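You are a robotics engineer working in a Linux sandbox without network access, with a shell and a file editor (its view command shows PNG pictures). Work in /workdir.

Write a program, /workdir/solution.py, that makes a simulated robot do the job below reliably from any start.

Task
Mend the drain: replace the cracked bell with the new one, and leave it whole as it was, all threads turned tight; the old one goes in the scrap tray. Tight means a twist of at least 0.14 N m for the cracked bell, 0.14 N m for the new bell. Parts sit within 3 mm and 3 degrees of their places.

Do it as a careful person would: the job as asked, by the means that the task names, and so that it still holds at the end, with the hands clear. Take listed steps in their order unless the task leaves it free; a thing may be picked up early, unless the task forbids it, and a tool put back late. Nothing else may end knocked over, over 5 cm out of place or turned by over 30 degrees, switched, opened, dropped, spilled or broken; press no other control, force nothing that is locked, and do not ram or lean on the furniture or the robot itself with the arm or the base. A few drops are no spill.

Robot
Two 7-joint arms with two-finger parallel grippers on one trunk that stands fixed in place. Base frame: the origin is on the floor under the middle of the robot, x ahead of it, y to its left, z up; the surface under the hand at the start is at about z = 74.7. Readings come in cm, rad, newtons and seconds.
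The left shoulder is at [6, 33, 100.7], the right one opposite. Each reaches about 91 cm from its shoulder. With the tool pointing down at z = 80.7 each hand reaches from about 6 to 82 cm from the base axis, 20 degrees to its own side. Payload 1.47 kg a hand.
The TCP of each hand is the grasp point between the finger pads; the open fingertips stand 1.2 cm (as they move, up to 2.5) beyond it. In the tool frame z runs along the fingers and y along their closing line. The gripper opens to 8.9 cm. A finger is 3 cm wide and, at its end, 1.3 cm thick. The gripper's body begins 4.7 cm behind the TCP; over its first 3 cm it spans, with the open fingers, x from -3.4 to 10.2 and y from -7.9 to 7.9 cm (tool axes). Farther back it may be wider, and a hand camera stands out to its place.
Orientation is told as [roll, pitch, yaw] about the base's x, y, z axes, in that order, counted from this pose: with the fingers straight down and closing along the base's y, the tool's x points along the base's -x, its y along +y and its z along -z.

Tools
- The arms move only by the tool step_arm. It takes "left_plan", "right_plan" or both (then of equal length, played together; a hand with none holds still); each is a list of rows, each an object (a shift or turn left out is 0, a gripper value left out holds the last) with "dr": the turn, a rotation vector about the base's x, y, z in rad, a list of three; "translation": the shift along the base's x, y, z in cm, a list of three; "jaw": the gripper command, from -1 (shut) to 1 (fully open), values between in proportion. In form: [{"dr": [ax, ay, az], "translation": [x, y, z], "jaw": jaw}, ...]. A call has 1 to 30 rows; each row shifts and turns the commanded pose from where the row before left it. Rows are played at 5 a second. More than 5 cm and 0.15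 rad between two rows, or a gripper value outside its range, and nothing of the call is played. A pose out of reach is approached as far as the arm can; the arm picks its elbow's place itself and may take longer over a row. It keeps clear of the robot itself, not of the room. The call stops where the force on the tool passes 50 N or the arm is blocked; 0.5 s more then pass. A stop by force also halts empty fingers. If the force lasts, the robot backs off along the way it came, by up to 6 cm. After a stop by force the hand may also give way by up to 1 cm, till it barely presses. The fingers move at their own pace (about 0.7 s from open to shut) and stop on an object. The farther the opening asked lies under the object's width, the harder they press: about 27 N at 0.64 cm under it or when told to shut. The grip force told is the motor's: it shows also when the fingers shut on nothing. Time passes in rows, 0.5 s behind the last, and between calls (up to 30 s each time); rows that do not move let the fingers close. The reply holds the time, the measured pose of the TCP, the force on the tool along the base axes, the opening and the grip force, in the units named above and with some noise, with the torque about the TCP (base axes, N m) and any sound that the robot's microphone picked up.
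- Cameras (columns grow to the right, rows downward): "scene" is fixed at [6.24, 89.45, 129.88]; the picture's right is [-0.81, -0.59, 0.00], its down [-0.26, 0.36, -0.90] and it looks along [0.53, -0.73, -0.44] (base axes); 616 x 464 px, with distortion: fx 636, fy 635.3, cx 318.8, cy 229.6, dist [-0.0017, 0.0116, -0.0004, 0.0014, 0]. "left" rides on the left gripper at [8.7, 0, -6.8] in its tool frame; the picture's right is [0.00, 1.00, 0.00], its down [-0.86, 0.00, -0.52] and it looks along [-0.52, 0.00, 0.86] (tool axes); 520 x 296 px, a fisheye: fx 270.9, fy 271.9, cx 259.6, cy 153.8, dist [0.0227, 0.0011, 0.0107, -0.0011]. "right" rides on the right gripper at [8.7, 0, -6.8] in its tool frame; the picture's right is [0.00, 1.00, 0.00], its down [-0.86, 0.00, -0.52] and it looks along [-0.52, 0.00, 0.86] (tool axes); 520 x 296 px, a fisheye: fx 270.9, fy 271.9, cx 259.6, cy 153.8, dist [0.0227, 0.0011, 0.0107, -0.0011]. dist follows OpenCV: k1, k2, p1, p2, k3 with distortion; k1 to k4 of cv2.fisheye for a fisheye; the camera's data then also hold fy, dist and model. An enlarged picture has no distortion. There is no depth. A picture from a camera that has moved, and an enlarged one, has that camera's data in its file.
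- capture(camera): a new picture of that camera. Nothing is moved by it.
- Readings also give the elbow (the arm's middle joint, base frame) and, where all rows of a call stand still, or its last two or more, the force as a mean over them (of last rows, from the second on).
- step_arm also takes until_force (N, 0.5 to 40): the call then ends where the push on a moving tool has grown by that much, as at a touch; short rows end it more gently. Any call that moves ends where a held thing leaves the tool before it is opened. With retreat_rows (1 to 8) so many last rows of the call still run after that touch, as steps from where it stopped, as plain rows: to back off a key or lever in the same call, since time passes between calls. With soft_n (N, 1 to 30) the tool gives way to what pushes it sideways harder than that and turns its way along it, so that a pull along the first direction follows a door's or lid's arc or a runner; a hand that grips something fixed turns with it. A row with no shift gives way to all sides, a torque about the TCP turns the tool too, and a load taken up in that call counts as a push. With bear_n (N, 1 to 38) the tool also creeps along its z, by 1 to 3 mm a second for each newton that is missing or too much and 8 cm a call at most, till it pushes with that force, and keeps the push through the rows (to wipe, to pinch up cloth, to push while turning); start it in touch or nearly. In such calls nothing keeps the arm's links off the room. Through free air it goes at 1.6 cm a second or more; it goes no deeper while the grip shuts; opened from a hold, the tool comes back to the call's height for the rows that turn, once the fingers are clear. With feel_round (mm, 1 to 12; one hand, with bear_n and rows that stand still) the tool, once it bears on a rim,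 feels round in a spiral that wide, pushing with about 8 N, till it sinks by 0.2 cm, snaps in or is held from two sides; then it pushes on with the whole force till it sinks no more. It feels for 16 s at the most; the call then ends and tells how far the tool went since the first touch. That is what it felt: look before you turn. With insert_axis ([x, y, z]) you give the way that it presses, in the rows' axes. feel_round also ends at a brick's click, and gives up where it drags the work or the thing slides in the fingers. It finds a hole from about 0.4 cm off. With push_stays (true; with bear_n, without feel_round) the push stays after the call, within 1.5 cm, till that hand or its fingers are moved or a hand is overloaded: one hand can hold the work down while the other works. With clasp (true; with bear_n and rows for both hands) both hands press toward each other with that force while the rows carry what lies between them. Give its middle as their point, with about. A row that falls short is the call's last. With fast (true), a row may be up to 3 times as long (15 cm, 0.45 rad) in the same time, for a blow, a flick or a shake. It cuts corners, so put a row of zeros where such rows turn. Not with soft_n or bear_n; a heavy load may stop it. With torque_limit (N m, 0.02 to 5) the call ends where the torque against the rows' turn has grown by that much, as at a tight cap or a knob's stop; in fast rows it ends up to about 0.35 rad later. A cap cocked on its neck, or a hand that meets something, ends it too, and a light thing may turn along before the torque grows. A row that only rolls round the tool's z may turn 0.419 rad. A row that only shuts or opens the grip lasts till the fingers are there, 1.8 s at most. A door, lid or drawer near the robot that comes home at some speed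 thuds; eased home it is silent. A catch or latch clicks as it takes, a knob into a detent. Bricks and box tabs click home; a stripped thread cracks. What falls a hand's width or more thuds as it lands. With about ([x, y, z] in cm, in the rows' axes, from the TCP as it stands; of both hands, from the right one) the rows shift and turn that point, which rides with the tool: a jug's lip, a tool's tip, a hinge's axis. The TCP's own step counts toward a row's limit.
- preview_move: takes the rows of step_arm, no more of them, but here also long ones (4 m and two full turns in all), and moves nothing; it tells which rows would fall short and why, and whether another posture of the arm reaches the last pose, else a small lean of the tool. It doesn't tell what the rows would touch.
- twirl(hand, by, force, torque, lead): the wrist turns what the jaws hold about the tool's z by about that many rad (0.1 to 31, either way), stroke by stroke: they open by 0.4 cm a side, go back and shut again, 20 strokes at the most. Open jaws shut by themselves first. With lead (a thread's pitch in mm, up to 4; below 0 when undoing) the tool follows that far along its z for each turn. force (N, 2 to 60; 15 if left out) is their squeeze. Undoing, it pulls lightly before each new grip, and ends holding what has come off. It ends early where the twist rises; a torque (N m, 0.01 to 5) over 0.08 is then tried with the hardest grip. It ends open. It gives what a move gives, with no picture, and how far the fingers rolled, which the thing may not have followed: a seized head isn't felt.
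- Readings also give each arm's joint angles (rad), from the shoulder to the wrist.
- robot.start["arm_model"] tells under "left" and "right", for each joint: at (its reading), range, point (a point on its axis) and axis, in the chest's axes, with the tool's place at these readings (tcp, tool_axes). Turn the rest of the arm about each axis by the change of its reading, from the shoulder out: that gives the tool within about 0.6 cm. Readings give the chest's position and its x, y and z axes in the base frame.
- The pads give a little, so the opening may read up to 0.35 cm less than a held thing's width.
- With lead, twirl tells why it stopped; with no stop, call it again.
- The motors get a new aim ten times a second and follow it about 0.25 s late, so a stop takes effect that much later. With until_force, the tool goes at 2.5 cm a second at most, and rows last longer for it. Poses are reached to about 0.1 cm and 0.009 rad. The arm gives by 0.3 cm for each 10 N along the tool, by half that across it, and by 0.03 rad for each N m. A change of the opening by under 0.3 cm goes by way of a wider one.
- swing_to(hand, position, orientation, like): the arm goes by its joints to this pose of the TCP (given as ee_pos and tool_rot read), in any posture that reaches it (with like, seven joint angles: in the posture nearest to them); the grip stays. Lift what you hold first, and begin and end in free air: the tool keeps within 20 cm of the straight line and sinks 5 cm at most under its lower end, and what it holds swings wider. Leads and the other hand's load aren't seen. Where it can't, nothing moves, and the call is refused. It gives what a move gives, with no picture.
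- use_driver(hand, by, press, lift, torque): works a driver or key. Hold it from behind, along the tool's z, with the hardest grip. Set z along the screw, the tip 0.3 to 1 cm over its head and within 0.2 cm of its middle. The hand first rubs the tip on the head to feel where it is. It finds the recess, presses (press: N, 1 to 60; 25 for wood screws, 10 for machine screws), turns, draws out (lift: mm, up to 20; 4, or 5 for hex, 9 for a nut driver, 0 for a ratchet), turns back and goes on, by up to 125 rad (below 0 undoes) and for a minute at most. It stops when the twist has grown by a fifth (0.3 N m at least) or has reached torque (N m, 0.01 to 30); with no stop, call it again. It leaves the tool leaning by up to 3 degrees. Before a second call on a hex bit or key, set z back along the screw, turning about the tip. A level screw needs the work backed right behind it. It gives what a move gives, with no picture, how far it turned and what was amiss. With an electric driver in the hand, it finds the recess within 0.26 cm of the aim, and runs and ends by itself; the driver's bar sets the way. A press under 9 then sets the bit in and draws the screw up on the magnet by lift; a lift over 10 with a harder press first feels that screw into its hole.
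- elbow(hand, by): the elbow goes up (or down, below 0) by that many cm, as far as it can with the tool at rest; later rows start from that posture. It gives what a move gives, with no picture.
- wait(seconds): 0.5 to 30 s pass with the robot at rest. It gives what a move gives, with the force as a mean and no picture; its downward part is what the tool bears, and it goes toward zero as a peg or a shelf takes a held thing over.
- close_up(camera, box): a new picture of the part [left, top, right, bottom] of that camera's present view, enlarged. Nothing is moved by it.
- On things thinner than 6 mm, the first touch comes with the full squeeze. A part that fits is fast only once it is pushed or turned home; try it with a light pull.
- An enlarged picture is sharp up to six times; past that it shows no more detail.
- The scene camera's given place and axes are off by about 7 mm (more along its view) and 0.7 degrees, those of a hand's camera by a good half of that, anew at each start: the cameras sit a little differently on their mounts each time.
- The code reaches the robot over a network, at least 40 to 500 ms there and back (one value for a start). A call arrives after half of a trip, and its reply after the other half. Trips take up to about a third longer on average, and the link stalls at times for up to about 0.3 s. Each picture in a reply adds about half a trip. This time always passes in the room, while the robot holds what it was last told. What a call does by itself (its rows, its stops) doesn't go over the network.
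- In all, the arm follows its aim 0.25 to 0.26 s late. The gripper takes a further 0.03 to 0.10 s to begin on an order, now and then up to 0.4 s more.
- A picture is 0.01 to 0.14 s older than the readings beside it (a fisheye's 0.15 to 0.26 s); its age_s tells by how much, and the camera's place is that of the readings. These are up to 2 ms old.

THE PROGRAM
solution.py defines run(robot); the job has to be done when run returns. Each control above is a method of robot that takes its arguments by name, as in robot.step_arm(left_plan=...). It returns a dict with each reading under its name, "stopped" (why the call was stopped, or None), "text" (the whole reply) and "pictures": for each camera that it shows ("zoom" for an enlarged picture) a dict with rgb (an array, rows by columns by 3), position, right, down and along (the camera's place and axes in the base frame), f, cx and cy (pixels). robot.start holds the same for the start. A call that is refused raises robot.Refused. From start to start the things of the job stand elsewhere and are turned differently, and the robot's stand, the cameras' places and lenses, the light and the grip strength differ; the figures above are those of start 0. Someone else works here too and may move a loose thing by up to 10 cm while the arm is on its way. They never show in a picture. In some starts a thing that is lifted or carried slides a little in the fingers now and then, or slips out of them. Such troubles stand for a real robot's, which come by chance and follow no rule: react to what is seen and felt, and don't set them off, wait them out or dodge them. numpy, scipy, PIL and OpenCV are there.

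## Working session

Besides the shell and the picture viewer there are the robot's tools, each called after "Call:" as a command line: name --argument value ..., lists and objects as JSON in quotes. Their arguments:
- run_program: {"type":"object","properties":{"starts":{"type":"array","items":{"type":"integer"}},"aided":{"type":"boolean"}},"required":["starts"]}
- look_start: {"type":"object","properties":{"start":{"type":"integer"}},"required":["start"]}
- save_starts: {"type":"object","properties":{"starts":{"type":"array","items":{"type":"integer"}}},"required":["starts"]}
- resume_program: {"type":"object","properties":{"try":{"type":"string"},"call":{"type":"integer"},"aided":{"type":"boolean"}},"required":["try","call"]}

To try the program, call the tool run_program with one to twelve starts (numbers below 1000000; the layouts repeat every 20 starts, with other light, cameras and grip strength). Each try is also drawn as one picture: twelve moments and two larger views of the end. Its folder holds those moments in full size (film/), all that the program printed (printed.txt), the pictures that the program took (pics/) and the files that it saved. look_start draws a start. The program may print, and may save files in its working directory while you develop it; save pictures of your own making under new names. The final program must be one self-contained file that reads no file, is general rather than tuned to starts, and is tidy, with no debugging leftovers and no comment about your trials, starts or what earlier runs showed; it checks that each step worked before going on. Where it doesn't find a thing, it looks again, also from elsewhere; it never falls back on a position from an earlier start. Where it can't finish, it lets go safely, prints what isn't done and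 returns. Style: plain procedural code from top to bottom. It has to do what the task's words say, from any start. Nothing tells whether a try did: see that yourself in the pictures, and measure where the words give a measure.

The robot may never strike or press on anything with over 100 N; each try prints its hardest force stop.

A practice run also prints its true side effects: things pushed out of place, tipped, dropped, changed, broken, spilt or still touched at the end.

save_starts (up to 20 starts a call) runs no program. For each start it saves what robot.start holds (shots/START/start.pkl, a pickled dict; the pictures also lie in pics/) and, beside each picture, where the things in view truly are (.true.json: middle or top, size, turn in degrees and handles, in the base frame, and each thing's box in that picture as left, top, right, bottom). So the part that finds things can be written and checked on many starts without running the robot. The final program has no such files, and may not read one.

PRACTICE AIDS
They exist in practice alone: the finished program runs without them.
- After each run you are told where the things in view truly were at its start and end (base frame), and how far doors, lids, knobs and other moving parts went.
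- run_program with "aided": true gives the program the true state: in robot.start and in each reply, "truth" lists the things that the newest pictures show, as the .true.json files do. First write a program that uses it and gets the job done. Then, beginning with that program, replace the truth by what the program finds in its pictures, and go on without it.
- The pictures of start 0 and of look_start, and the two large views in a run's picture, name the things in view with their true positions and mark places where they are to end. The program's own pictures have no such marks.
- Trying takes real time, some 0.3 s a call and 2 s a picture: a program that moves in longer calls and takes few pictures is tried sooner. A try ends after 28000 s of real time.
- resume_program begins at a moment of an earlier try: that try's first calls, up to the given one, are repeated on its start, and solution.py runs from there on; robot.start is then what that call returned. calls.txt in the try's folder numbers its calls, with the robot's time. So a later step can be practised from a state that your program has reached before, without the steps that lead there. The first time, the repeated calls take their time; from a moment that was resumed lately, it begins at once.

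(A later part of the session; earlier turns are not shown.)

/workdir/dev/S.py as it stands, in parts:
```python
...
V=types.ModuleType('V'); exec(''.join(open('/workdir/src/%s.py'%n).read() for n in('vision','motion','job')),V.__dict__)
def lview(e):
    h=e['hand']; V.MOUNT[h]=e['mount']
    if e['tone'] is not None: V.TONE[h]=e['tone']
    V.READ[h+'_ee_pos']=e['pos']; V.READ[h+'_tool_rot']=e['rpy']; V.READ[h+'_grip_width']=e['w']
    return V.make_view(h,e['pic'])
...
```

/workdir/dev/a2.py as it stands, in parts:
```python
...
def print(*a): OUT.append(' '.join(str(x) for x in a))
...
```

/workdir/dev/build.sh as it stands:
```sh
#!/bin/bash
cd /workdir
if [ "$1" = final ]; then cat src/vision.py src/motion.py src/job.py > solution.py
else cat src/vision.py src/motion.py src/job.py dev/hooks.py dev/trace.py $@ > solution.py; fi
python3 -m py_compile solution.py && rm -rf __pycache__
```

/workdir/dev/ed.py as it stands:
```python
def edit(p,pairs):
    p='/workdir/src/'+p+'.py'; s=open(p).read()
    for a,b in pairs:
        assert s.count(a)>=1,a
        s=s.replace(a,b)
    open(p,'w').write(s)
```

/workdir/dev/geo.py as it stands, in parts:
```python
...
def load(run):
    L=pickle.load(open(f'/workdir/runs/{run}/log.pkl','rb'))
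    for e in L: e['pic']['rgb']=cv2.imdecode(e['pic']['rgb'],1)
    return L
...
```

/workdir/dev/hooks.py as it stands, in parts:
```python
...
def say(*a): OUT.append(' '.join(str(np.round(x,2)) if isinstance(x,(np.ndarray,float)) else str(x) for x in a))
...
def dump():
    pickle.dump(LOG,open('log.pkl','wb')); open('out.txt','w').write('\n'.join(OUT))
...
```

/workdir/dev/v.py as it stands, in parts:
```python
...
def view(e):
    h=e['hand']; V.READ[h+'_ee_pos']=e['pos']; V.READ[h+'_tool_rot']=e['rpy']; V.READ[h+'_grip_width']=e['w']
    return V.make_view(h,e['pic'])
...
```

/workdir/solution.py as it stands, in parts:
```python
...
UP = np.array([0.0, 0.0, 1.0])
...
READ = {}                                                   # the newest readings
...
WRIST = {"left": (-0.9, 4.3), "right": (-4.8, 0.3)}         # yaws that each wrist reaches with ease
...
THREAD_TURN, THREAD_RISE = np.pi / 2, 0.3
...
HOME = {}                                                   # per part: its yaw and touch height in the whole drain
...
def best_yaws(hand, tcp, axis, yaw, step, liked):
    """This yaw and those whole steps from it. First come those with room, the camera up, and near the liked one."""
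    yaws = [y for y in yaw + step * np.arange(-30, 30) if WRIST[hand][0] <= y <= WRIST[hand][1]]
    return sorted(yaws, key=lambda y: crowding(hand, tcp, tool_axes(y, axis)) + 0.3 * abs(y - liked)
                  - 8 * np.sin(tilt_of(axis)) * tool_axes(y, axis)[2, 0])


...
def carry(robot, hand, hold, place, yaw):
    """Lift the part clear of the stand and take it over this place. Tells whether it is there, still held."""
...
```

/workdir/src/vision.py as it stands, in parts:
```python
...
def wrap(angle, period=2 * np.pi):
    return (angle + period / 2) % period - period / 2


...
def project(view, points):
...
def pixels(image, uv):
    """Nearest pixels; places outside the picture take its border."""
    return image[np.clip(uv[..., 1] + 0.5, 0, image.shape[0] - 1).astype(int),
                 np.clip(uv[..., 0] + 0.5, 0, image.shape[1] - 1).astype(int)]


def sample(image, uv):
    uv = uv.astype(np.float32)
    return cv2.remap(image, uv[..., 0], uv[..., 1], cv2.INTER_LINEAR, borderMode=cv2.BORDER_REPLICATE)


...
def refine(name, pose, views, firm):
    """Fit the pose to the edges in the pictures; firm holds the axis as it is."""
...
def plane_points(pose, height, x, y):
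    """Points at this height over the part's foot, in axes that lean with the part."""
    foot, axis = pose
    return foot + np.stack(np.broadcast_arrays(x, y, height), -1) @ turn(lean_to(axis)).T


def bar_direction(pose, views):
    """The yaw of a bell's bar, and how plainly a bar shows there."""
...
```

View /tmp/seat.png

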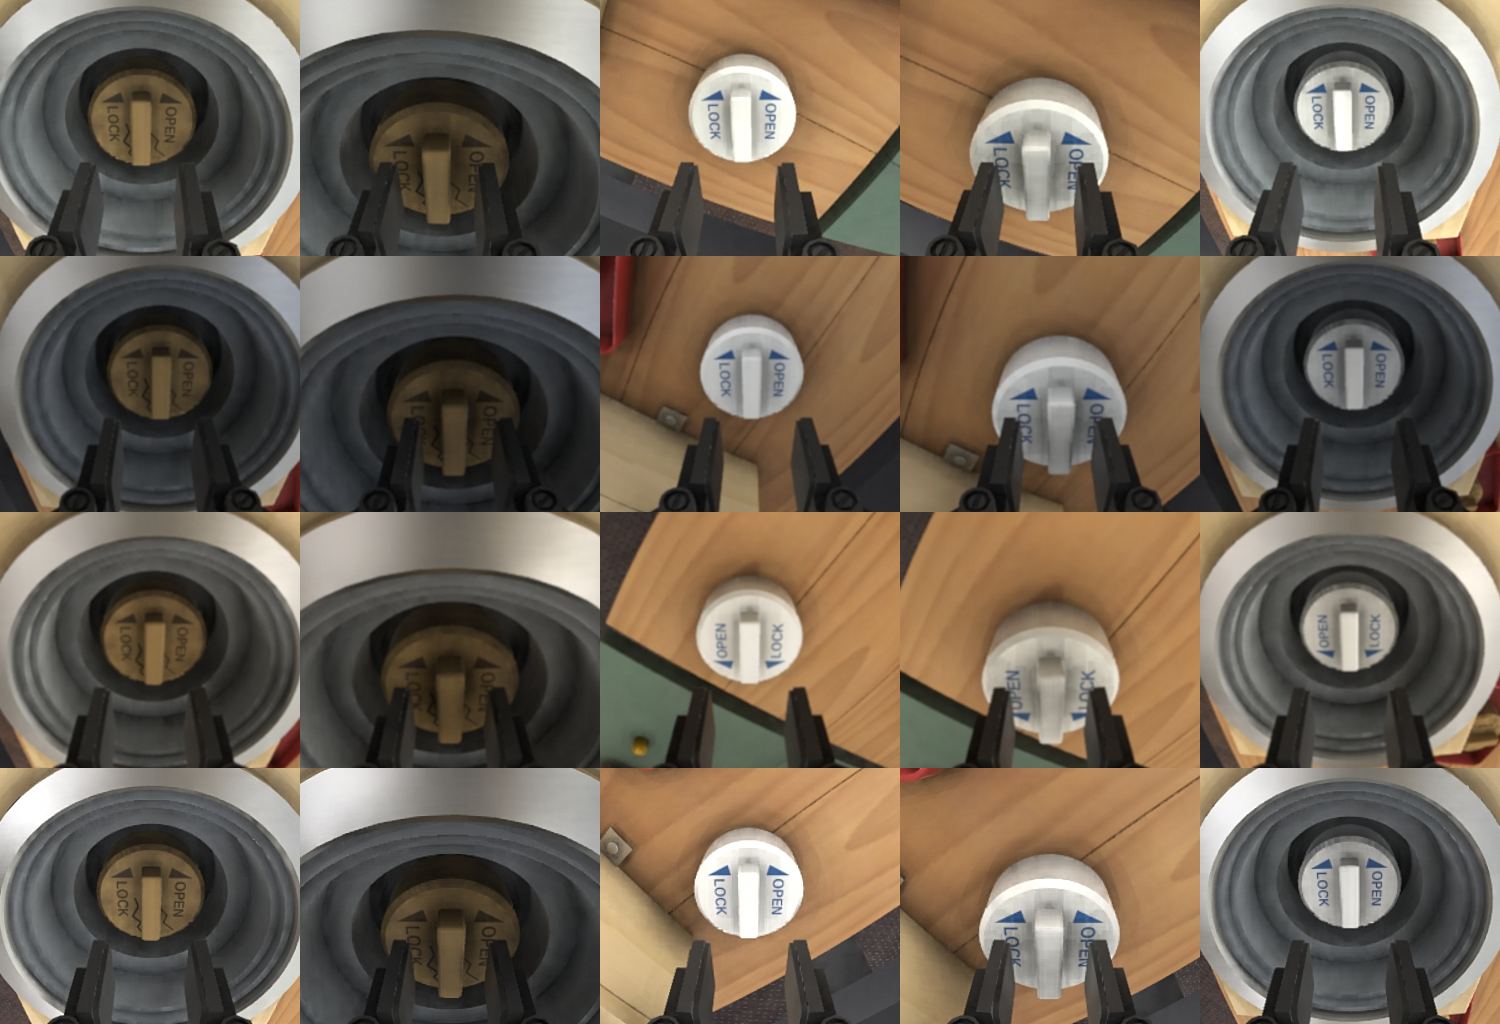

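```bash
cd /workdir/dev; cat S.py | head -40; python3 - <<'E'
import pickle
L=pickle.load(open('/workdir/runs/028_start57/log.pkl','rb'))
for i,e in enumerate(L):
    if e['hand']=='right': print(i,e['tag'],e['pos'],e['w'],end=' | ')
E
python3 - <<'E'
import pickle
s=pickle.load(open('/workdir/shots/0/start.pkl','rb'))
print([ (j['at'],j['range']) for j in s['arm_model']['right']['joints']] if 'joints' in s['arm_model']['right'] else s['arm_model']['right'])
E
```

```text
import types,sys,pickle,numpy as np,cv2,glob,time
from geo import load,tr,mont
np.set_printoptions(precision=2,suppress=True,linewidth=200)
V=types.ModuleType('V'); exec(''.join(open('/workdir/src/%s.py'%n).read() for n in('vision','motion','job')),V.__dict__)
def lview(e):
    h=e['hand']; V.MOUNT[h]=e['mount']
    if e['tone'] is not None: V.TONE[h]=e['tone']
    V.READ[h+'_ee_pos']=e['pos']; V.READ[h+'_tool_rot']=e['rpy']; V.READ[h+'_grip_width']=e['w']
    return V.make_view(h,e['pic'])
def drain(run):
    for s in pickle.load(open(f'/workdir/runs/{run}/snap.pkl','rb')).values(): V.DRAIN.update(s[1]['DRAIN'])
def draw(e,v,name=None,pose=None,txt='',s=1):
    im=cv2.resize(e['pic']['rgb'],None,fx=s,fy=s,interpolation=cv2.INTER_CUBIC)
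    if pose is not None:
        _,uv,n,sh=V.edge_points(name,pose[0][None],pose[1][None],v,0.1)
        for p in uv[sh]: cv2.circle(im,tuple(np.round(((p+.5)*s-.5)*16).astype(int).tolist()),14,(255,0,255),-1,cv2.LINE_AA,4)
    cv2.putText(im,txt,(3,14),0,.45,(255,255,0),1)
    return im
23 find_tray  [ 30.78  -8.09 104.6 ] 8.89 | 24  [ 48.36   5.87 102.43] 4.18 | 25  [ 44.79   8.05 101.6 ] 4.18 | 26  [ 41.1   14.82 103.6 ] 4.18 | 27  [ 44.8   14.96 104.59] 4.18 | 28  [44.93 15.06 97.45] 4.18 | 29 find cracked bell [ 40.03  14.98 100.52] 4.18 | 30 grip_handle cracked bell [44.87 15.02 90.6 ] 3.36 | 31 grip_handle cracked bell [44.92 15.14 86.15] 3.36 | 32 measure_hold  [44.79 14.88 95.42] 1.22 | 33 scrap_old_bell  [50.58 -4.55 95.42] 1.22 | 34 measure_hold  [57.48 -4.45 85.23] 1.22 | 35 measure_hold  [57.54 -4.64 82.24] 1.22 | 36 find cracked bell [ 52.31  -4.45 100.46] 3.42 | 37 find new bell [ 34.08  -8.11 100.4 ] 3.42 | 38 grip_handle new bell [38.98 -8.18 86.49] 3.42 | 39 grip_handle new bell [38.86 -8.22 81.73] 3.42 | 40 measure_hold  [39.05 -8.1  95.55] 1.22 | 41 measure_hold  [44.96 14.96 89.26] 1.22 | 42 measure_hold  [44.86 15.07 86.41] 1.22 | 43 fit_new_bell  [45.09 15.09 91.86] 3.41 | {'at': [0.82257, -0.30316, -0.17052, 1.9717, -0.05079, 1.46904, -2.47715], 'range': [[-3.05433, 3.05433], [-2.02458, 2.05949], [-3.05433, 3.05433], [-0.05236, 3.15905], [-3.05433, 3.05433], [-1.65806, 3.10669], [-3.05433, 3.05433]], 'point': [[6.0, -33.0, 0.0], [6.0, -33.0, 0.0], [0.05, -39.41, 27.96], [4.06, -36.4, 29.51], [31.74, -15.2, 33.73], [31.74, -15.2, 33.73], [37.72, -10.51, 24.03]], 'axis': [[0.0, 0.0, 1.0], [-0.7329, 0.6804, 0.0], [-0.2031, -0.2188, 0.9544], [-0.6121, 0.7892, 0.0506], [0.7829, 0.6138, -0.1015], [-0.6169, 0.787, 0.0], [0.0, 0.0001, -1.0]], 'slides': [False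, False, False, False, False, False, False], 'tcp': [37.72, -10.51, 9.05], 'tool_axes': [[-1.0, -0.0004, 0.0], [-0.0004, 1.0, 0.0001], [0.0, 0.0001, -1.0]]}
```

```bash
cd /workdir/dev; cat > r2.py <<'E'
from S import *
import os
out=[]
x,y=np.meshgrid(np.linspace(-3.3,3.3,67),np.linspace(-3.3,3.3,67),indexing='ij')
for f in sorted(glob.glob('/workdir/runs/02[2-8]_start*/log.pkl')):
    try: L=pickle.load(open(f,'rb'))
    except Exception: continue
    for e in L:
        if e['hand']!='right' or not e['tag'].startswith('grip_handle') or not e['truth']: continue
        name=e['tag'][12:].strip(); t=[q for q in e['truth'] if name in q['name']]
        if not t or t[0]['tilt']>2: continue
        t=t[0]; v=lview(e); c=np.array(t['centre']); foot=c-[0,0,t['size'][2]/2]
        pose=V.refine(name,(foot,V.UP),[v],True)
        yaw=V.bar_direction(pose,[v])[0]; ty=np.radians(t['yaw'])
        yaw=ty+V.wrap(yaw-ty,np.pi)
        P=V.plane_points(pose,3.3,x*np.cos(yaw)-y*np.sin(yaw),x*np.sin(yaw)+y*np.cos(yaw))
        uv=V.project(v,P); out.append(dict(name=name,run=f.split('/')[3],gap=e['pos'][2]-foot[2],dyaw=V.wrap(yaw-ty),side=np.cos(e['rpy'][2]-yaw),lab=V.sample(v['lab'],uv),clear=V.pixels(v['clear'],uv)))
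pickle.dump(out,open('print.pkl','wb')); print(len(out),np.degrees(np.abs([o['dyaw'] for o in out]).max()))
rows=[]
for name in('cracked bell','new bell'):
    row=[]
    for far in(1,0):
        for side in(1,-1):
            g=[o for o in out if o['name']==name and (o['gap']>9)==far and o['side']*side>0]; print(name,far,side,len(g))
            m=np.mean([o['lab'][...,0]/np.median(o['lab'][...,0]) for o in g],0) if g else x*0
            row.append(cv2.resize(np.clip(m*170,0,255).astype(np.uint8),None,fx=5,fy=5,interpolation=0))
    rows.append(np.hstack(row))
cv2.imwrite('/tmp/print.png',np.vstack(rows))
E
python3 r2.py
```

```text
Traceback (most recent call last):
  File "/workdir/dev/r2.py", line 12, in <module>
    t=t[0]; v=lview(e); c=np.array(t['centre']); foot=c-[0,0,t['size'][2]/2]
              ~~~~~^^^
  File "/workdir/dev/S.py", line 9, in lview
    return V.make_view(h,e['pic'])
           ~~~~~~~~~~~^^^^^^^^^^^^
  File "<string>", line 128, in make_view
ValueError: operands could not be broadcast together with shapes (219251,) (3,) 
```

View /tmp/print.png

```text
The path /tmp/print.png does not exist. Please provide a valid path.
```

```bash
cd /workdir/dev; grep -n "def load" -A8 geo.py; sed -i "s/L=pickle.load(open(f,'rb'))/L=load(f.split('\/')[3])/" r2.py; python3 r2.py
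```

```text
5:def load(run):
6-    L=pickle.load(open(f'/workdir/runs/{run}/log.pkl','rb'))
7-    for e in L: e['pic']['rgb']=cv2.imdecode(e['pic']['rgb'],1)
8-    return L
9-def tr(e,name):
10-    for t in e['truth']:
11-        if name in t['name']: return t
12-def project(p,X):
13-    R=np.array([p['right'],p['down'],p['along']]); q=(X-p['position'])@R.T
282 30.499999999999986
cracked bell 1 1 46
cracked bell 1 -1 9
cracked bell 0 1 42
cracked bell 0 -1 9
new bell 1 1 68
new bell 1 -1 20
new bell 0 1 68
new bell 0 -1 20
```

View /tmp/print.png

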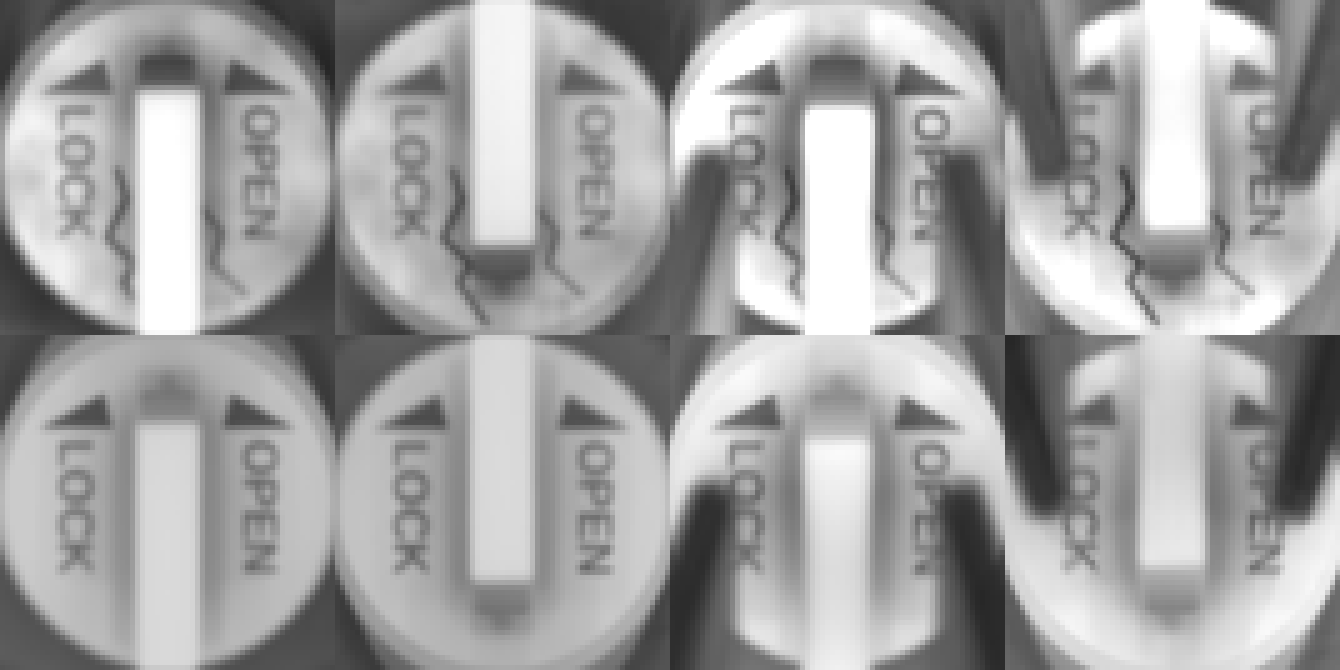

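```bash
cd /workdir/dev; python3 - <<'E'
from ed import edit
edit('vision',[('''def pattern_yaw(''','''def arrow_direction(pose, views):
    """The yaw of a bell's bar, taken towards the end beside which the two arrows are printed."""
    yaw = bar_direction(pose, views)[0]
    x, y = np.meshgrid([1.6, 1.75], [-1.7, -1.5, 1.5, 1.7])
    light = []
    for end in (yaw, yaw + np.pi):
        points = plane_points(pose, 3.3, x * np.cos(end) - y * np.sin(end), x * np.sin(end) + y * np.cos(end))
        light.append(np.mean([sample(view["lab"][..., 0], project(view, points)) for view in views]))
    return yaw + np.pi * np.argmin(light)


def pattern_yaw(''')])
E
cat > r3.py <<'E'
from S import *
res={}
for f in sorted(glob.glob('/workdir/runs/02[2-8]_start*/log.pkl')):
    try: L=load(f.split('/')[3])
    except Exception: continue
    for e in L:
        if e['hand']!='right' or not e['tag'].startswith(('grip_handle','find')) or 'bell' not in e['tag'] or not e['truth']: continue
        name=e['tag'].split(' ',1)[1].strip(); t=[q for q in e['truth'] if name in q['name']]
        if not t or t[0]['tilt']>2: continue
        t=t[0]; c=np.array(t['centre']); foot=c-[0,0,t['size'][2]/2]
        gap=e['pos'][2]-foot[2]
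        if gap<9 or np.hypot(*(e['pos']-c)[:2])>8: continue
        v=lview(e); pose=V.refine(name,(foot,V.UP),[v],True)
        yaw=V.arrow_direction(pose,[v]); err=np.degrees(V.wrap(yaw-np.radians(t['yaw'])-np.pi))
        x, y = np.meshgrid([1.6, 1.75], [-1.7, -1.5, 1.5, 1.7]); l=[]
        for end in (yaw,yaw+np.pi):
            l.append(V.sample(v['lab'][...,0],V.project(v,V.plane_points(pose,3.3,x*np.cos(end)-y*np.sin(end),x*np.sin(end)+y*np.cos(end)))).mean())
        res.setdefault((name,e['tag'][:4]),[]).append((err,l[0]/l[1]))
        if abs(err)>5: print(f.split('/')[3],e['tag'],e['call'],round(err),round(l[0]/l[1],2),round(gap,1))
for k,r in res.items():
    r=np.array(r); print(k,len(r),(np.abs(r[:,0])>5).sum(),np.percentile(r[:,1],[0,50,95,100]))
E
python3 r3.py | tail -30
```

```text
('cracked bell', 'find') 92 0 [0.44 0.55 0.65 0.68]
('cracked bell', 'grip') 55 0 [0.33 0.46 0.59 0.65]
('new bell', 'find') 111 0 [0.45 0.53 0.62 0.66]
('new bell', 'grip') 88 0 [0.39 0.46 0.5  0.53]
```

```bash
cd /workdir/dev; cp ../solution.py /workdir/dev/final_035.py; python3 - <<'E'
from ed import edit
edit('job',[('TURNED[name] = bar_direction(pose, views)[0]','TURNED[name] = arrow_direction(pose, views)'),
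('''    start = best_yaws(hand, home + 6 * UP, UP, HOME["cracked bell"]["yaw"] + THREAD_TURN, np.pi, 0.0)[0]
''',''),
('''        carried = carry(robot, hand, hold, home, start)
''','''        start = fitting_yaw(hand, hold)
        carried = carry(robot, hand, hold, home, start)
'''),
('''def fit_new_bell(''','''def fitting_yaw(hand, hold):
    """The yaw from which the held bell ends turned as the old one was, or half a turn off if the wrist needs that."""
    least, most = WRIST[hand][0] + THREAD_TURN - 0.1, WRIST[hand][1]
    yaw = least + (HOME["cracked bell"]["yaw"] + THREAD_TURN - hold["yaw"] - least) % (2 * np.pi)
    return yaw if yaw < most else yaw - np.pi


def fit_new_bell('''),
])
E
cd ..; awk 'length>120' src/*.py
cat > /tmp/force.py <<'E'

_fy=fitting_yaw
def fitting_yaw(hand,hold):
    y=_fy(hand,hold); say(' fitting',float(y))
    return y if y<-1.5 else y-np.pi
_tt=tighten
def tighten(robot,hand,hold):
    a=READ['right_joint angles']; r=_tt(robot,hand,hold); say(' joints',a,READ['right_joint angles'],READ['right_elbow']); return r
E
dev/build.sh /tmp/force.py
```

```text
(no output)
```

Call:
run_program --starts '[86,91,94,97,98,99,82,83]' --aided true

```text
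start 86: the program ran to its end; ended at 507 s after 349 calls; force stops 0; side effects: none; picture: runs/036_start86/film.png
truly, at the start (base frame, cm): strainer basket middle [45.0, 5.0, 85.2], turned -90.0 degrees; slotted drain cover middle [45.0, 5.0, 87.9], turned -90.0 degrees; new bell middle [37.1, -17.8, 77.1], turned -153.0 degrees; trap scrap top [55.0, -18.8, 75.1], turned -71.0 degrees; leaflet middle [68.3, 20.4, 88.0], turned -86.0 degrees; scrap tray middle [55.0, -18.8, 76.2], turned -71.0 degrees; brass finial middle [41.0, -43.5, 75.7], turned 90.0 degrees; brass finial middle [34.5, -43.5, 75.7], turned 90.0 degrees; brass finial middle [47.5, -43.5, 75.7], turned 90.0 degrees; round bean tin middle [40.0, 41.0, 75.8], turned -90.0 degrees; brass finial middle [54.0, -43.5, 75.7], turned 90.0 degrees
truly, at the end (base frame, cm): strainer basket middle [45.1, 4.9, 85.2], turned -90.0 degrees; slotted drain cover middle [45.1, 5.0, 87.9], turned -90.0 degrees; cracked bell middle [55.3, -19.0, 77.5], turned 0.0 degrees; trap scrap top [55.0, -18.8, 75.1], turned -71.0 degrees; brass finial middle [34.5, -43.5, 75.7], turned 90.0 degrees; brass finial middle [41.0, -43.5, 75.7], turned 90.0 degrees; brass finial middle [47.5, -43.5, 75.7], turned 90.0 degrees; leaflet middle [68.3, 20.4, 88.0], turned -86.0 degrees; scrap tray middle [55.0, -18.8, 76.2], turned -71.0 degrees; brass finial middle [54.0, -43.5, 75.7], turned 90.0 degrees; square wooden plate middle [38.5, -56.5, 76.6], turned -90.0 degrees; shelf rest middle [46.5, -56.5, 75.4], turned -90.0 degrees; square wooden plate middle [54.5, -56.5, 76.6], turned -90.0 degrees
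truly, parts that move: green gift box right inner wall turns from 90 (shut) to 0 (open) degrees: 0 at the start, 0 to 0 on the way, 0 at the end; green gift box right wall top turns from 90 (shut) to 0 (open) degrees: 0 at the start, 0 to 0 on the way, 0 at the end; green gift box right outer wall turns from 90 (shut) to 0 (open) degrees: -0 at the start, -0 to -0 on the way, -0 at the end; green gift box right back ear turns from 90 (shut) to 0 (open) degrees: 0 at the start, 0 to 0 on the way, 0 at the end; green gift box right lid wing turns from 90 (shut) to 0 (open) degrees: 0 at the start, 0 to 0 on the way, 0 at the end; green gift box right front ear turns from 90 (shut) to 0 (open) degrees: -0 at the start, -0 to -0 on the way, -0 at the end
The new bell turned 90 degrees and holds a twist of 0.72 N m.
The drain is mended.

start 91: the program ran to its end; ended at 423 s after 283 calls; force stops 0; side effects: none; picture: runs/036_start91/film.png
truly, at the start (base frame, cm): strainer basket middle [45.0, 15.0, 85.2], turned -90.0 degrees; slotted drain cover middle [45.0, 15.0, 87.9], turned -90.0 degrees; new bell middle [35.9, -14.0, 77.1], turned 125.0 degrees; trap scrap top [61.1, -1.9, 75.1], turned -108.0 degrees; round bean tin middle [40.0, 51.0, 75.8], turned -90.0 degrees; scrap tray middle [61.1, -1.9, 76.2], turned -108.0 degrees; brass finial middle [41.0, -33.5, 75.7], turned 90.0 degrees; brass finial middle [34.5, -33.5, 75.7], turned 90.0 degrees; brass finial middle [47.5, -33.5, 75.7], turned 90.0 degrees; brass finial middle [54.0, -33.5, 75.7], turned 90.0 degrees
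truly, at the end (base frame, cm): strainer basket middle [45.0, 15.0, 85.2], turned -90.0 degrees; slotted drain cover middle [45.0, 15.0, 87.9], turned -90.0 degrees; cracked bell middle [61.6, -2.2, 77.5], turned 0.0 degrees; trap scrap top [61.1, -1.9, 75.1], turned -108.0 degrees; brass finial middle [34.5, -33.5, 75.7], turned 90.0 degrees; brass finial middle [41.0, -33.5, 75.7], turned 90.0 degrees; brass finial middle [47.5, -33.5, 75.7], turned 90.0 degrees; brass finial middle [54.0, -33.5, 75.7], turned 90.0 degrees; scrap tray middle [61.1, -1.9, 76.2], turned -108.0 degrees; square wooden plate middle [38.5, -46.5, 76.6], turned -90.0 degrees; shelf rest middle [46.5, -46.5, 75.4], turned -90.0 degrees; square wooden plate middle [54.5, -46.5, 76.6], turned -90.0 degrees; leaflet middle [76.4, 37.9, 88.0], turned -97.0 degrees
truly, parts that move: green gift box right inner wall turns from 90 (shut) to 0 (open) degrees: 0 at the start, 0 to 0 on the way, 0 at the end; green gift box right wall top turns from 90 (shut) to 0 (open) degrees: 0 at the start, 0 to 0 on the way, 0 at the end; green gift box right back ear turns from 90 (shut) to 0 (open) degrees: 0 at the start, 0 to 0 on the way, 0 at the end; green gift box right lid wing turns from 90 (shut) to 0 (open) degrees: 0 at the start, 0 to 0 on the way, 0 at the end; green gift box right outer wall turns from 90 (shut) to 0 (open) degrees: -0 at the start, -0 to -0 on the way, -0 at the end; green gift box right front ear turns from 90 (shut) to 0 (open) degrees: -0 at the start, -0 to -0 on the way, -0 at the end; green gift box front wall turns from 90 (shut) to 0 (open) degrees: 0 at the start, 0 to 0 on the way, 0 at the end
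The new bell turned 90 degrees and holds a twist of 0.41 N m.
The drain is mended.

start 94: the program ran to its end; ended at 476 s after 275 calls; force stops 0; side effects: none; picture: runs/036_start94/film.png
truly, at the start (base frame, cm): strainer basket middle [50.0, 10.0, 85.2], turned -90.0 degrees; slotted drain cover middle [50.0, 10.0, 87.9], turned -90.0 degrees; new bell middle [41.5, -7.9, 77.1], turned 141.0 degrees; trap scrap top [59.4, -13.5, 75.1], turned 9.0 degrees; scrap tray middle [59.4, -13.5, 76.2], turned 9.0 degrees; brass finial middle [39.5, -38.5, 75.7], turned 90.0 degrees; brass finial middle [46.0, -38.5, 75.7], turned 90.0 degrees; brass finial middle [52.5, -38.5, 75.7], turned 90.0 degrees; brass finial middle [59.0, -38.5, 75.7], turned 90.0 degrees; round bean tin middle [45.0, 46.0, 75.8], turned -90.0 degrees; square wooden plate middle [43.5, -51.5, 76.6], turned -90.0 degrees; leaflet middle [79.7, 28.6, 88.0], turned -98.0 degrees
truly, at the end (base frame, cm): strainer basket middle [50.0, 9.9, 85.2], turned -90.0 degrees; slotted drain cover middle [50.0, 9.9, 87.9], turned -90.0 degrees; cracked bell middle [59.4, -13.9, 77.5], turned 0.0 degrees; trap scrap top [59.4, -13.5, 75.1], turned 9.0 degrees; brass finial middle [39.5, -38.5, 75.7], turned 90.0 degrees; brass finial middle [46.0, -38.5, 75.7], turned 90.0 degrees; brass finial middle [52.5, -38.5, 75.7], turned 90.0 degrees; scrap tray middle [59.4, -13.5, 76.2], turned 9.0 degrees; brass finial middle [59.0, -38.5, 75.7], turned 90.0 degrees; square wooden plate middle [43.5, -51.5, 76.6], turned -90.0 degrees; leaflet middle [79.7, 28.6, 88.0], turned -98.0 degrees; shelf rest middle [51.5, -51.5, 75.4], turned -90.0 degrees; square wooden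 plate middle [59.5, -51.5, 76.6], turned -90.0 degrees
truly, parts that move: green gift box right inner wall turns from 90 (shut) to 0 (open) degrees: 0 at the start, 0 to 0 on the way, 0 at the end; green gift box right wall top turns from 90 (shut) to 0 (open) degrees: 0 at the start, 0 to 0 on the way, 0 at the end; green gift box right back ear turns from 90 (shut) to 0 (open) degrees: 0 at the start, 0 to 0 on the way, 0 at the end; green gift box right lid wing turns from 90 (shut) to 0 (open) degrees: 0 at the start, 0 to 0 on the way, 0 at the end; green gift box right outer wall turns from 90 (shut) to 0 (open) degrees: -0 at the start, -0 to -0 on the way, -0 at the end; green gift box right front ear turns from 90 (shut) to 0 (open) degrees: -0 at the start, -0 to -0 on the way, -0 at the end; green gift box front wall turns from 90 (shut) to 0 (open) degrees: 0 at the start, 0 to 0 on the way, 0 at the end
The new bell turned 90 degrees and holds a twist of 0.44 N m.
The drain is mended.

start 97: the program ran to its end; ended at 402 s after 262 calls; force stops 0; side effects: none; picture: runs/036_start97/film.png
truly, at the start (base frame, cm): strainer basket middle [45.0, 15.0, 85.2], turned -90.0 degrees; slotted drain cover middle [45.0, 15.0, 87.9], turned -90.0 degrees; new bell middle [39.1, -8.1, 77.1], turned 115.0 degrees; trap scrap top [56.9, -4.2, 75.1], turned -83.0 degrees; scrap tray middle [56.9, -4.2, 76.2], turned -83.0 degrees; brass finial middle [41.0, -33.5, 75.7], turned 90.0 degrees; brass finial middle [47.5, -33.5, 75.7], turned 90.0 degrees; brass finial middle [34.5, -33.5, 75.7], turned 90.0 degrees; brass finial middle [54.0, -33.5, 75.7], turned 90.0 degrees; leaflet middle [65.8, 28.9, 88.0], turned -91.0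 degrees; square wooden plate middle [38.5, -46.5, 76.6], turned -90.0 degrees
truly, at the end (base frame, cm): strainer basket middle [45.1, 15.0, 85.2], turned -90.0 degrees; slotted drain cover middle [45.0, 14.9, 87.9], turned -90.0 degrees; cracked bell middle [56.0, -5.0, 77.5], turned 0.0 degrees; trap scrap top [56.9, -4.2, 75.1], turned -83.0 degrees; leaflet middle [65.8, 28.9, 88.0], turned -91.0 degrees; brass finial middle [34.5, -33.5, 75.7], turned 90.0 degrees; brass finial middle [41.0, -33.5, 75.7], turned 90.0 degrees; brass finial middle [47.5, -33.5, 75.7], turned 90.0 degrees; scrap tray middle [56.9, -4.2, 76.2], turned -83.0 degrees; brass finial middle [54.0, -33.5, 75.7], turned 90.0 degrees; square wooden plate middle [38.5, -46.5, 76.6], turned -90.0 degrees; shelf rest middle [46.5, -46.5, 75.4], turned -90.0 degrees; square wooden plate middle [54.5, -46.5, 76.6], turned -90.0 degrees
truly, parts that move: green gift box right inner wall turns from 90 (shut) to 0 (open) degrees: 0 at the start, 0 to 0 on the way, 0 at the end; green gift box right wall top turns from 90 (shut) to 0 (open) degrees: 0 at the start, 0 to 0 on the way, 0 at the end; green gift box right outer wall turns from 90 (shut) to 0 (open) degrees: -0 at the start, -0 to -0 on the way, -0 at the end; green gift box right back ear turns from 90 (shut) to 0 (open) degrees: 0 at the start, 0 to 0 on the way, 0 at the end; green gift box right lid wing turns from 90 (shut) to 0 (open) degrees: 0 at the start, 0 to 0 on the way, 0 at the end; green gift box right front ear turns from 90 (shut) to 0 (open) degrees: -0 at the start, -0 to -0 on the way, -0 at the end; green gift box back wall turns from 90 (shut) to 0 (open) degrees: -0 at the start, -0 to -0 on the way, -0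 at the end; green gift box lid turns from 90 (shut) to 0 (open) degrees: -0 at the start, -0 to -0 on the way, -0 at the end
The new bell turned 90 degrees and holds a twist of 0.45 N m.
The drain is mended.

start 98: the program ran to its end; ended at 469 s after 306 calls; force stops 0; side effects: none; picture: runs/036_start98/film.png
truly, at the start (base frame, cm): strainer basket middle [40.0, 15.0, 85.2], turned -90.0 degrees; slotted drain cover middle [40.0, 15.0, 87.9], turned -90.0 degrees; new bell middle [29.2, -3.0, 77.1], turned -132.0 degrees; trap scrap top [45.1, -9.4, 75.1], turned -93.0 degrees; leaflet middle [62.6, 29.7, 88.0], turned -85.0 degrees; scrap tray middle [45.1, -9.4, 76.2], turned -93.0 degrees; round bean tin middle [35.0, 51.0, 75.8], turned -90.0 degrees; brass finial middle [36.0, -33.5, 75.7], turned 90.0 degrees; brass finial middle [42.5, -33.5, 75.7], turned 90.0 degrees
truly, at the end (base frame, cm): strainer basket middle [40.1, 14.9, 85.2], turned -90.0 degrees; slotted drain cover middle [40.1, 15.0, 87.9], turned -90.0 degrees; cracked bell middle [45.0, -10.0, 77.5], turned 0.0 degrees; trap scrap top [45.1, -9.4, 75.1], turned -93.0 degrees; brass finial middle [29.5, -33.5, 75.7], turned 90.0 degrees; scrap tray middle [45.1, -9.4, 76.2], turned -93.0 degrees; brass finial middle [36.0, -33.5, 75.7], turned 90.0 degrees; leaflet middle [62.6, 29.7, 88.0], turned -85.0 degrees; brass finial middle [42.5, -33.5, 75.7], turned 90.0 degrees; brass finial middle [49.0, -33.5, 75.7], turned 90.0 degrees; square wooden plate middle [33.5, -46.5, 76.6], turned -90.0 degrees; shelf rest middle [41.5, -46.5, 75.4], turned -90.0 degrees; square wooden plate middle [49.5, -46.5, 76.6], turned -90.0 degrees
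truly, parts that move: green gift box right inner wall turns from 90 (shut) to 0 (open) degrees: 0 at the start, 0 to 0 on the way, 0 at the end; green gift box right wall top turns from 90 (shut) to 0 (open) degrees: 0 at the start, 0 to 0 on the way, 0 at the end; green gift box right outer wall turns from 90 (shut) to 0 (open) degrees: -0 at the start, -0 to -0 on the way, -0 at the end; green gift box right back ear turns from 90 (shut) to 0 (open) degrees: 0 at the start, 0 to 0 on the way, 0 at the end; green gift box right lid wing turns from 90 (shut) to 0 (open) degrees: 0 at the start, 0 to 0 on the way, 0 at the end; green gift box right front ear turns from 90 (shut) to 0 (open) degrees: -0 at the start, -0 to -0 on the way, -0 at the end; green gift box back wall turns from 90 (shut) to 0 (open) degrees: -0 at the start, -0 to -0 on the way, -0 at the end
The new bell turned 90 degrees and holds a twist of 0.43 N m.
The drain is mended.

start 99: the program ran to its end; ended at 683 s after 354 calls; force stops 0; side effects: none; picture: runs/036_start99/film.png
truly, at the start (base frame, cm): strainer basket middle [40.0, 10.0, 85.2], turned -90.0 degrees; slotted drain cover middle [40.0, 10.0, 87.9], turned -90.0 degrees; new bell middle [33.7, -12.9, 77.1], turned -172.0 degrees; trap scrap top [57.0, -11.0, 75.1], turned -117.0 degrees; scrap tray middle [57.0, -11.0, 76.2], turned -117.0 degrees; brass finial middle [36.0, -38.5, 75.7], turned 90.0 degrees
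truly, at the end (base frame, cm): strainer basket middle [40.0, 9.9, 85.2], turned -90.0 degrees; slotted drain cover middle [40.0, 9.9, 87.9], turned -90.0 degrees; cracked bell middle [57.6, -11.0, 77.5], turned 0.0 degrees; trap scrap top [57.0, -11.0, 75.1], turned -117.0 degrees; brass finial middle [29.5, -38.5, 75.7], turned 90.0 degrees; brass finial middle [36.0, -38.5, 75.7], turned 90.0 degrees; brass finial middle [42.5, -38.5, 75.7], turned 90.0 degrees; brass finial middle [49.0, -38.5, 75.7], turned 90.0 degrees; scrap tray middle [57.0, -11.0, 76.2], turned -117.0 degrees; square wooden plate middle [33.5, -51.5, 76.6], turned -90.0 degrees; leaflet middle [68.8, 29.0, 88.0], turned -105.0 degrees; shelf rest middle [41.5, -51.5, 75.4], turned -90.0 degrees; square wooden plate middle [49.5, -51.5, 76.6], turned -90.0 degrees
truly, parts that move: green gift box right inner wall turns from 90 (shut) to 0 (open) degrees: 0 at the start, 0 to 0 on the way, 0 at the end; green gift box right wall top turns from 90 (shut) to 0 (open) degrees: 0 at the start, 0 to 0 on the way, 0 at the end; green gift box right outer wall turns from 90 (shut) to 0 (open) degrees: -0 at the start, -0 to -0 on the way, -0 at the end; green gift box right back ear turns from 90 (shut) to 0 (open) degrees: 0 at the start, 0 to 0 on the way, 0 at the end; green gift box right lid wing turns from 90 (shut) to 0 (open) degrees: 0 at the start, 0 to 0 on the way, 0 at the end; green gift box right front ear turns from 90 (shut) to 0 (open) degrees: -0 at the start, -0 to -0 on the way, -0 at the end; green gift box back wall turns from 90 (shut) to 0 (open) degrees: -0 at the start, -0 to -0 on the way, -0 at the end; green gift box front wall turns from 90 (shut) to 0 (open) degrees: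 0 at the start, 0 to 0 on the way, 0 at the end
The new bell turned 91 degrees and holds a twist of 0.40 N m.
The drain is mended.

start 82: the program ran to its end; ended at 383 s after 267 calls; force stops 0; side effects: none; picture: runs/036_start82/film.png
truly, at the start (base frame, cm): strainer basket middle [45.0, 10.0, 85.2], turned -90.0 degrees; slotted drain cover middle [45.0, 10.0, 87.9], turned -90.0 degrees; new bell middle [41.0, -15.7, 77.1], turned 151.0 degrees; trap scrap top [63.6, -8.8, 75.1], turned -57.0 degrees; round bean tin middle [40.0, 46.0, 75.8], turned -90.0 degrees; leaflet middle [70.4, 33.5, 88.0], turned -92.0 degrees; scrap tray middle [63.6, -8.8, 76.2], turned -57.0 degrees; brass finial middle [34.5, -38.5, 75.7], turned 90.0 degrees; brass finial middle [41.0, -38.5, 75.7], turned 90.0 degrees; brass finial middle [47.5, -38.5, 75.7], turned 90.0 degrees
truly, at the end (base frame, cm): strainer basket middle [45.0, 10.0, 85.2], turned -90.0 degrees; slotted drain cover middle [45.0, 9.9, 87.9], turned -90.0 degrees; cracked bell middle [63.0, -8.7, 77.5], turned 0.0 degrees; trap scrap top [63.6, -8.8, 75.1], turned -57.0 degrees; brass finial middle [34.5, -38.5, 75.7], turned 90.0 degrees; brass finial middle [41.0, -38.5, 75.7], turned 90.0 degrees; brass finial middle [47.5, -38.5, 75.7], turned 90.0 degrees; brass finial middle [54.0, -38.5, 75.7], turned 90.0 degrees; scrap tray middle [63.6, -8.8, 76.2], turned -57.0 degrees; square wooden plate middle [38.5, -51.5, 76.6], turned -90.0 degrees; leaflet middle [70.4, 33.5, 88.0], turned -92.0 degrees; shelf rest middle [46.5, -51.5, 75.4], turned -90.0 degrees; square wooden plate middle [54.5, -51.5, 76.6], turned -90.0 degrees
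truly, parts that move: green gift box right inner wall turns from 90 (shut) to 0 (open) degrees: 0 at the start, 0 to 0 on the way, 0 at the end; green gift box right wall top turns from 90 (shut) to 0 (open) degrees: 0 at the start, 0 to 0 on the way, 0 at the end; green gift box right back ear turns from 90 (shut) to 0 (open) degrees: 0 at the start, 0 to 0 on the way, 0 at the end; green gift box right outer wall turns from 90 (shut) to 0 (open) degrees: -0 at the start, -0 to -0 on the way, -0 at the end; green gift box right lid wing turns from 90 (shut) to 0 (open) degrees: 0 at the start, 0 to 0 on the way, 0 at the end; green gift box right front ear turns from 90 (shut) to 0 (open) degrees: -0 at the start, -0 to -0 on the way, -0 at the end; green gift box back wall turns from 90 (shut) to 0 (open) degrees: -0 at the start, -0 to -0 on the way, -0 at the end; green gift box front wall turns from 90 (shut) to 0 (open) degrees: 0 at the start, 0 to 0 on the way, 0 at the end
The new bell turned 90 degrees and holds a twist of 0.76 N m.
The drain is mended.

start 83: the program ran to its end; ended at 453 s after 308 calls; force stops 0; side effects: none; picture: runs/036_start83/film.png
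truly, at the start (base frame, cm): strainer basket middle [40.0, 10.0, 85.2], turned -90.0 degrees; slotted drain cover middle [40.0, 10.0, 87.9], turned -90.0 degrees; new bell middle [29.9, -7.0, 77.1], turned 37.0 degrees; trap scrap top [47.9, -11.4, 75.1], turned -71.0 degrees; scrap tray middle [47.9, -11.4, 76.2], turned -71.0 degrees; leaflet middle [61.0, 24.5, 88.0], turned -85.0 degrees; brass finial middle [42.5, -38.5, 75.7], turned 90.0 degrees; brass finial middle [49.0, -38.5, 75.7], turned 90.0 degrees; brass finial middle [36.0, -38.5, 75.7], turned 90.0 degrees; brass finial middle [29.5, -38.5, 75.7], turned 90.0 degrees; round bean tin middle [35.0, 46.0, 75.8], turned -90.0 degrees
truly, at the end (base frame, cm): strainer basket middle [40.0, 10.0, 85.2], turned -90.0 degrees; slotted drain cover middle [40.0, 9.9, 87.9], turned -90.0 degrees; cracked bell middle [48.0, -12.1, 77.5], turned 0.0 degrees; trap scrap top [47.9, -11.4, 75.1], turned -71.0 degrees; leaflet middle [61.0, 24.5, 88.0], turned -85.0 degrees; brass finial middle [29.5, -38.5, 75.7], turned 90.0 degrees; brass finial middle [36.0, -38.5, 75.7], turned 90.0 degrees; brass finial middle [42.5, -38.5, 75.7], turned 90.0 degrees; scrap tray middle [47.9, -11.4, 76.2], turned -71.0 degrees; brass finial middle [49.0, -38.5, 75.7], turned 90.0 degrees; square wooden plate middle [33.5, -51.5, 76.6], turned -90.0 degrees; shelf rest middle [41.5, -51.5, 75.4], turned -90.0 degrees; square wooden plate middle [49.5, -51.5, 76.6], turned -90.0 degrees
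truly, parts that move: green gift box right inner wall turns from 90 (shut) to 0 (open) degrees: 0 at the start, 0 to 0 on the way, 0 at the end; green gift box right wall top turns from 90 (shut) to 0 (open) degrees: 0 at the start, 0 to 0 on the way, 0 at the end; green gift box right outer wall turns from 90 (shut) to 0 (open) degrees: -0 at the start, -0 to -0 on the way, -0 at the end; green gift box right back ear turns from 90 (shut) to 0 (open) degrees: 0 at the start, 0 to 0 on the way, 0 at the end; green gift box right front ear turns from 90 (shut) to 0 (open) degrees: -0 at the start, -0 to -0 on the way, -0 at the end; green gift box right lid wing turns from 90 (shut) to 0 (open) degrees: 0 at the start, 0 to 0 on the way, 0 at the end; green gift box back wall turns from 90 (shut) to 0 (open) degrees: -0 at the start, -0 to -0 on the way, -0 at the end
The new bell turned 91 degrees and holds a twist of 0.69 N m.
The drain is mended.
```

```bash
cd /workdir; for r in runs/036_start*; do echo "$(basename $r) $(grep -h ' fitting' $r/out.txt | tr '\n' ' ') $(grep -h ' joints' $r/out.txt | cut -c1-190)"; grep "search new bell" $r/out.txt | tail -3 | sed 's/.*score/   score/' ; grep -c "out of reach" $r/out.txt; done; python3 dev/sum.py 036 | grep -v '^   ' | sed 's/ |/\n  |/g' | grep -E "SLIP|=X|None|^0" | cut -c1-330
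```

```text
036_start82  fitting -3.13   joints [0.763, 0.482, 0.089, 1.737, -0.059, 0.922, 0.864] [0.993, 0.506, -0.178, 1.714, 0.096, 0.932, 2.351] [16.96, -17.7, 123.76]
   score 0.62 err [ 0.09 -0.01 -0.08] ttilt 1 tyaw 0.0
   score 0.67 err [ 0.09  0.02 -0.05] ttilt 0 tyaw 0.0
   score 0.83 err [ 0.04  0.07 -0.01] ttilt 0 tyaw -89.0
0
036_start83  fitting 0.0   joints [-1.204, -0.955, 1.798, 1.815, 0.995, 1.237, 0.286] [-1.18, -1.124, 1.677, 1.796, 1.143, 1.372, 1.815] [0.75, -6.37, 112.95]
   score 0.71 err [ 0.01  0.12 -0.01] ttilt 0 tyaw -180.0
   score 0.68 err [ 0.05  0.08 -0.04] ttilt 1 tyaw -180.0
   score 0.83 err [ 0.01  0.05 -0.07] ttilt 0 tyaw 90.0
0
036_start86  fitting -0.01   joints [0.466, 0.398, 0.337, 1.892, -0.168, 0.874, 0.888] [0.703, 0.38, 0.077, 1.899, -0.044, 0.864, 2.388] [17.84, -22.53, 126.01]
   score 0.62 err [ 0.17  0.02 -0.  ] ttilt 1 tyaw 179.0
   score 0.58 err [ 0.12 -0.04 -0.1 ] ttilt 1 tyaw 179.0
   score 0.80 err [ 0.09 -0.1   0.  ] ttilt 0 tyaw 90.0
0
036_start91  fitting -3.14   joints [0.681, 0.637, 0.265, 1.484, -0.169, 1.056, 0.983] [0.906, 0.607, -0.03, 1.518, 0.03, 1.021, 2.445] [19.01, -16.66, 121.74]
   score 0.62 err [-0.1   0.05 -0.05] ttilt 2 tyaw 0.0
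   score 0.67 err [-0.01 -0.04 -0.04] ttilt 1 tyaw 0.0
   score 0.82 err [-0.09  0.03 -0.07] ttilt 0 tyaw -90.0
0
036_start94  fitting 0.01   joints [0.667, 0.597, 0.143, 1.553, -0.11, 0.993, 0.827] [0.895, 0.611, -0.147, 1.539, 0.082, 0.995, 2.295] [19.85, -17.16, 121.68]
   score 0.66 err [-0.07  0.   -0.01] ttilt 0 tyaw -179.0
   score 0.68 err [-0.06 -0.05 -0.03] ttilt 0 tyaw -179.0
   score 0.84 err [-0.03 -0.03  0.02] ttilt 0 tyaw 91.0
0
036_start97  fitting -3.14   joints [1.176, 0.646, -0.37, 1.518, 0.243, 1.021, 0.745] [1.361, 0.714, -0.625, 1.511, 0.433, 1.061, 2.218] [13.44, -11.71, 120.24]
   score 0.69 err [-0.    0.05  0.04] ttilt 1 tyaw 0.0
   score 0.60 err [-0.06 -0.04  0.03] ttilt 0 tyaw 0.0
   score 0.84 err [-0.07 -0.01  0.09] ttilt 0 tyaw -90.0
0
036_start98  fitting -3.14   joints [-1.417, -0.778, 2.142, 1.656, 0.717, 1.107, 0.52] [-1.314, -0.977, 1.908, 1.618, 0.958, 1.267, 1.988] [4.6, -7.23, 115.6]
   score 0.60 err [ 0.09  0.02 -0.05] ttilt 1 tyaw 0.0
   score 0.69 err [ 0.12  0.06 -0.12] ttilt 1 tyaw 1.0
   score 0.85 err [ 0.07 -0.02 -0.06] ttilt 0 tyaw -90.0
0
036_start99  fitting -3.14   joints [0.787, 0.386, 0.129, 1.887, -0.077, 0.866, 0.956] [1.004, 0.398, -0.11, 1.876, 0.044, 0.876, 2.457] [15.03, -19.57, 125.8]
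   score 0.59 err [ 0.11 -0.05  0.1 ] ttilt 1 tyaw 0.0
   score 0.60 err [ 0.15 -0.05  0.08] ttilt 1 tyaw 0.0
   score 0.81 err [ 0.03 -0.07  0.11] ttilt 0 tyaw -90.0
0
036_start82 OK
036_start83 OK
036_start86 OK
  |cover grip_handle=X {t0 e0.2 T [ -5.4 24.1 -11.6] t0} h
036_start91 OK
  |baske h SLIP {t0 e0.1 T [ -8.8 22.9 -11.6] t0} h
036_start94 OK
  |baske grip_handle=X {t0 e0.1 T [-12.3 27. -11.6] t0} h
036_start97 OK
036_start98 OK
036_start99 OK
  |baske h SLIP {t0 e0.1 T [-2.7 7.5 1.2] t0} h
  |baske grip_handle=X {t0 e0.1 T [ -4.7 20.5 -11.6] t0} h SLIP {t0 e0.2 T [ -4.6 20.7 -11.6] t0} h
  |cover h SLIP {t0 e0.1 T [ 9.1 23.1 -11.7] t0} h
```

```bash
cd /workdir; for s in 83 86 98; do python3 dev/sum.py 036 | grep -A0 "^036_start$s" | cut -c1-900; done; for s in 83 86 98; do echo == $s; grep -E "^[<>] (grip_handle|carry|lower|tighten|unscrew|set_aside|put_back|fit_new|scrap)|^ at call" runs/036_start$s/out.txt | grep -v "^> \(grip\|carry\|lower\|tigh\|unsc\)" | sed 's/< //; s/grip_handle/g/; s/carry True/c/; s/ at call /@/' | tr '\n' ';' | cut -c1-900; echo; done
```

```text
036_start83 OK |cover h |baske h |scrap h |fit_n b -2.04 {t0 e0.0 T [ -8.8 -24.8 -10.4] t0} h |baske h |cover h
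036_start86 OK |cover h |baske h |scrap h |fit_n h |baske h h h |cover grip_handle=X {t0 e0.2 T [ -5.4 24.1 -11.6] t0} h
036_start98 OK |cover h |baske h |scrap h |fit_n b -1.69 {t0 e0.2 T [-10. -21.3 -10.4] t0} h |baske h |cover h
== 83
> set_aside cover;@19;g ok;c;lower 0.06;@55;set_aside True;> set_aside basket;@59;g ok;c;lower -0.01;@94;set_aside True;> scrap_old_bell ;@120;g ok;unscrew True;c;lower -0.09;@153;scrap_old_bell True;> fit_new_bell ;@157;c;lower -2.04;@189;g ok;c;lower 0.02;tighten True;fit_new_bell True;> put_back basket;@237;g ok;c;lower -0.07;put_back True;> put_back cover;@274;g ok;c;lower 0.06;put_back True;

== 86
> set_aside cover;@17;g ok;c;lower 0.02;@54;set_aside True;> set_aside basket;@58;g ok;c;lower 0.01;@93;set_aside True;> scrap_old_bell ;@119;g ok;unscrew True;c;lower 0.04;@152;scrap_old_bell True;> fit_new_bell ;@156;g ok;c;lower 0.0;tighten True;fit_new_bell True;> put_back basket;@195;g ok;c;lower -0.07;@233;g ok;c;lower -0.06;@267;g ok;c;lower -0.05;put_back True;> put_back cover;@301;g None;@311;g ok;c;lower 0.04;put_back True;

== 98
> set_aside cover;@17;g ok;c;lower -0.01;@54;set_aside True;> set_aside basket;@58;g ok;c;lower -0.03;@94;set_aside True;> scrap_old_bell ;@120;g ok;unscrew True;c;lower -0.06;@153;scrap_old_bell True;> fit_new_bell ;@157;c;lower -1.69;@189;g ok;c;lower -0.03;tighten True;fit_new_bell True;> put_back basket;@235;g ok;c;lower -0.03;put_back True;> put_back cover;@272;g ok;c;lower 0.07;put_back True;
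```

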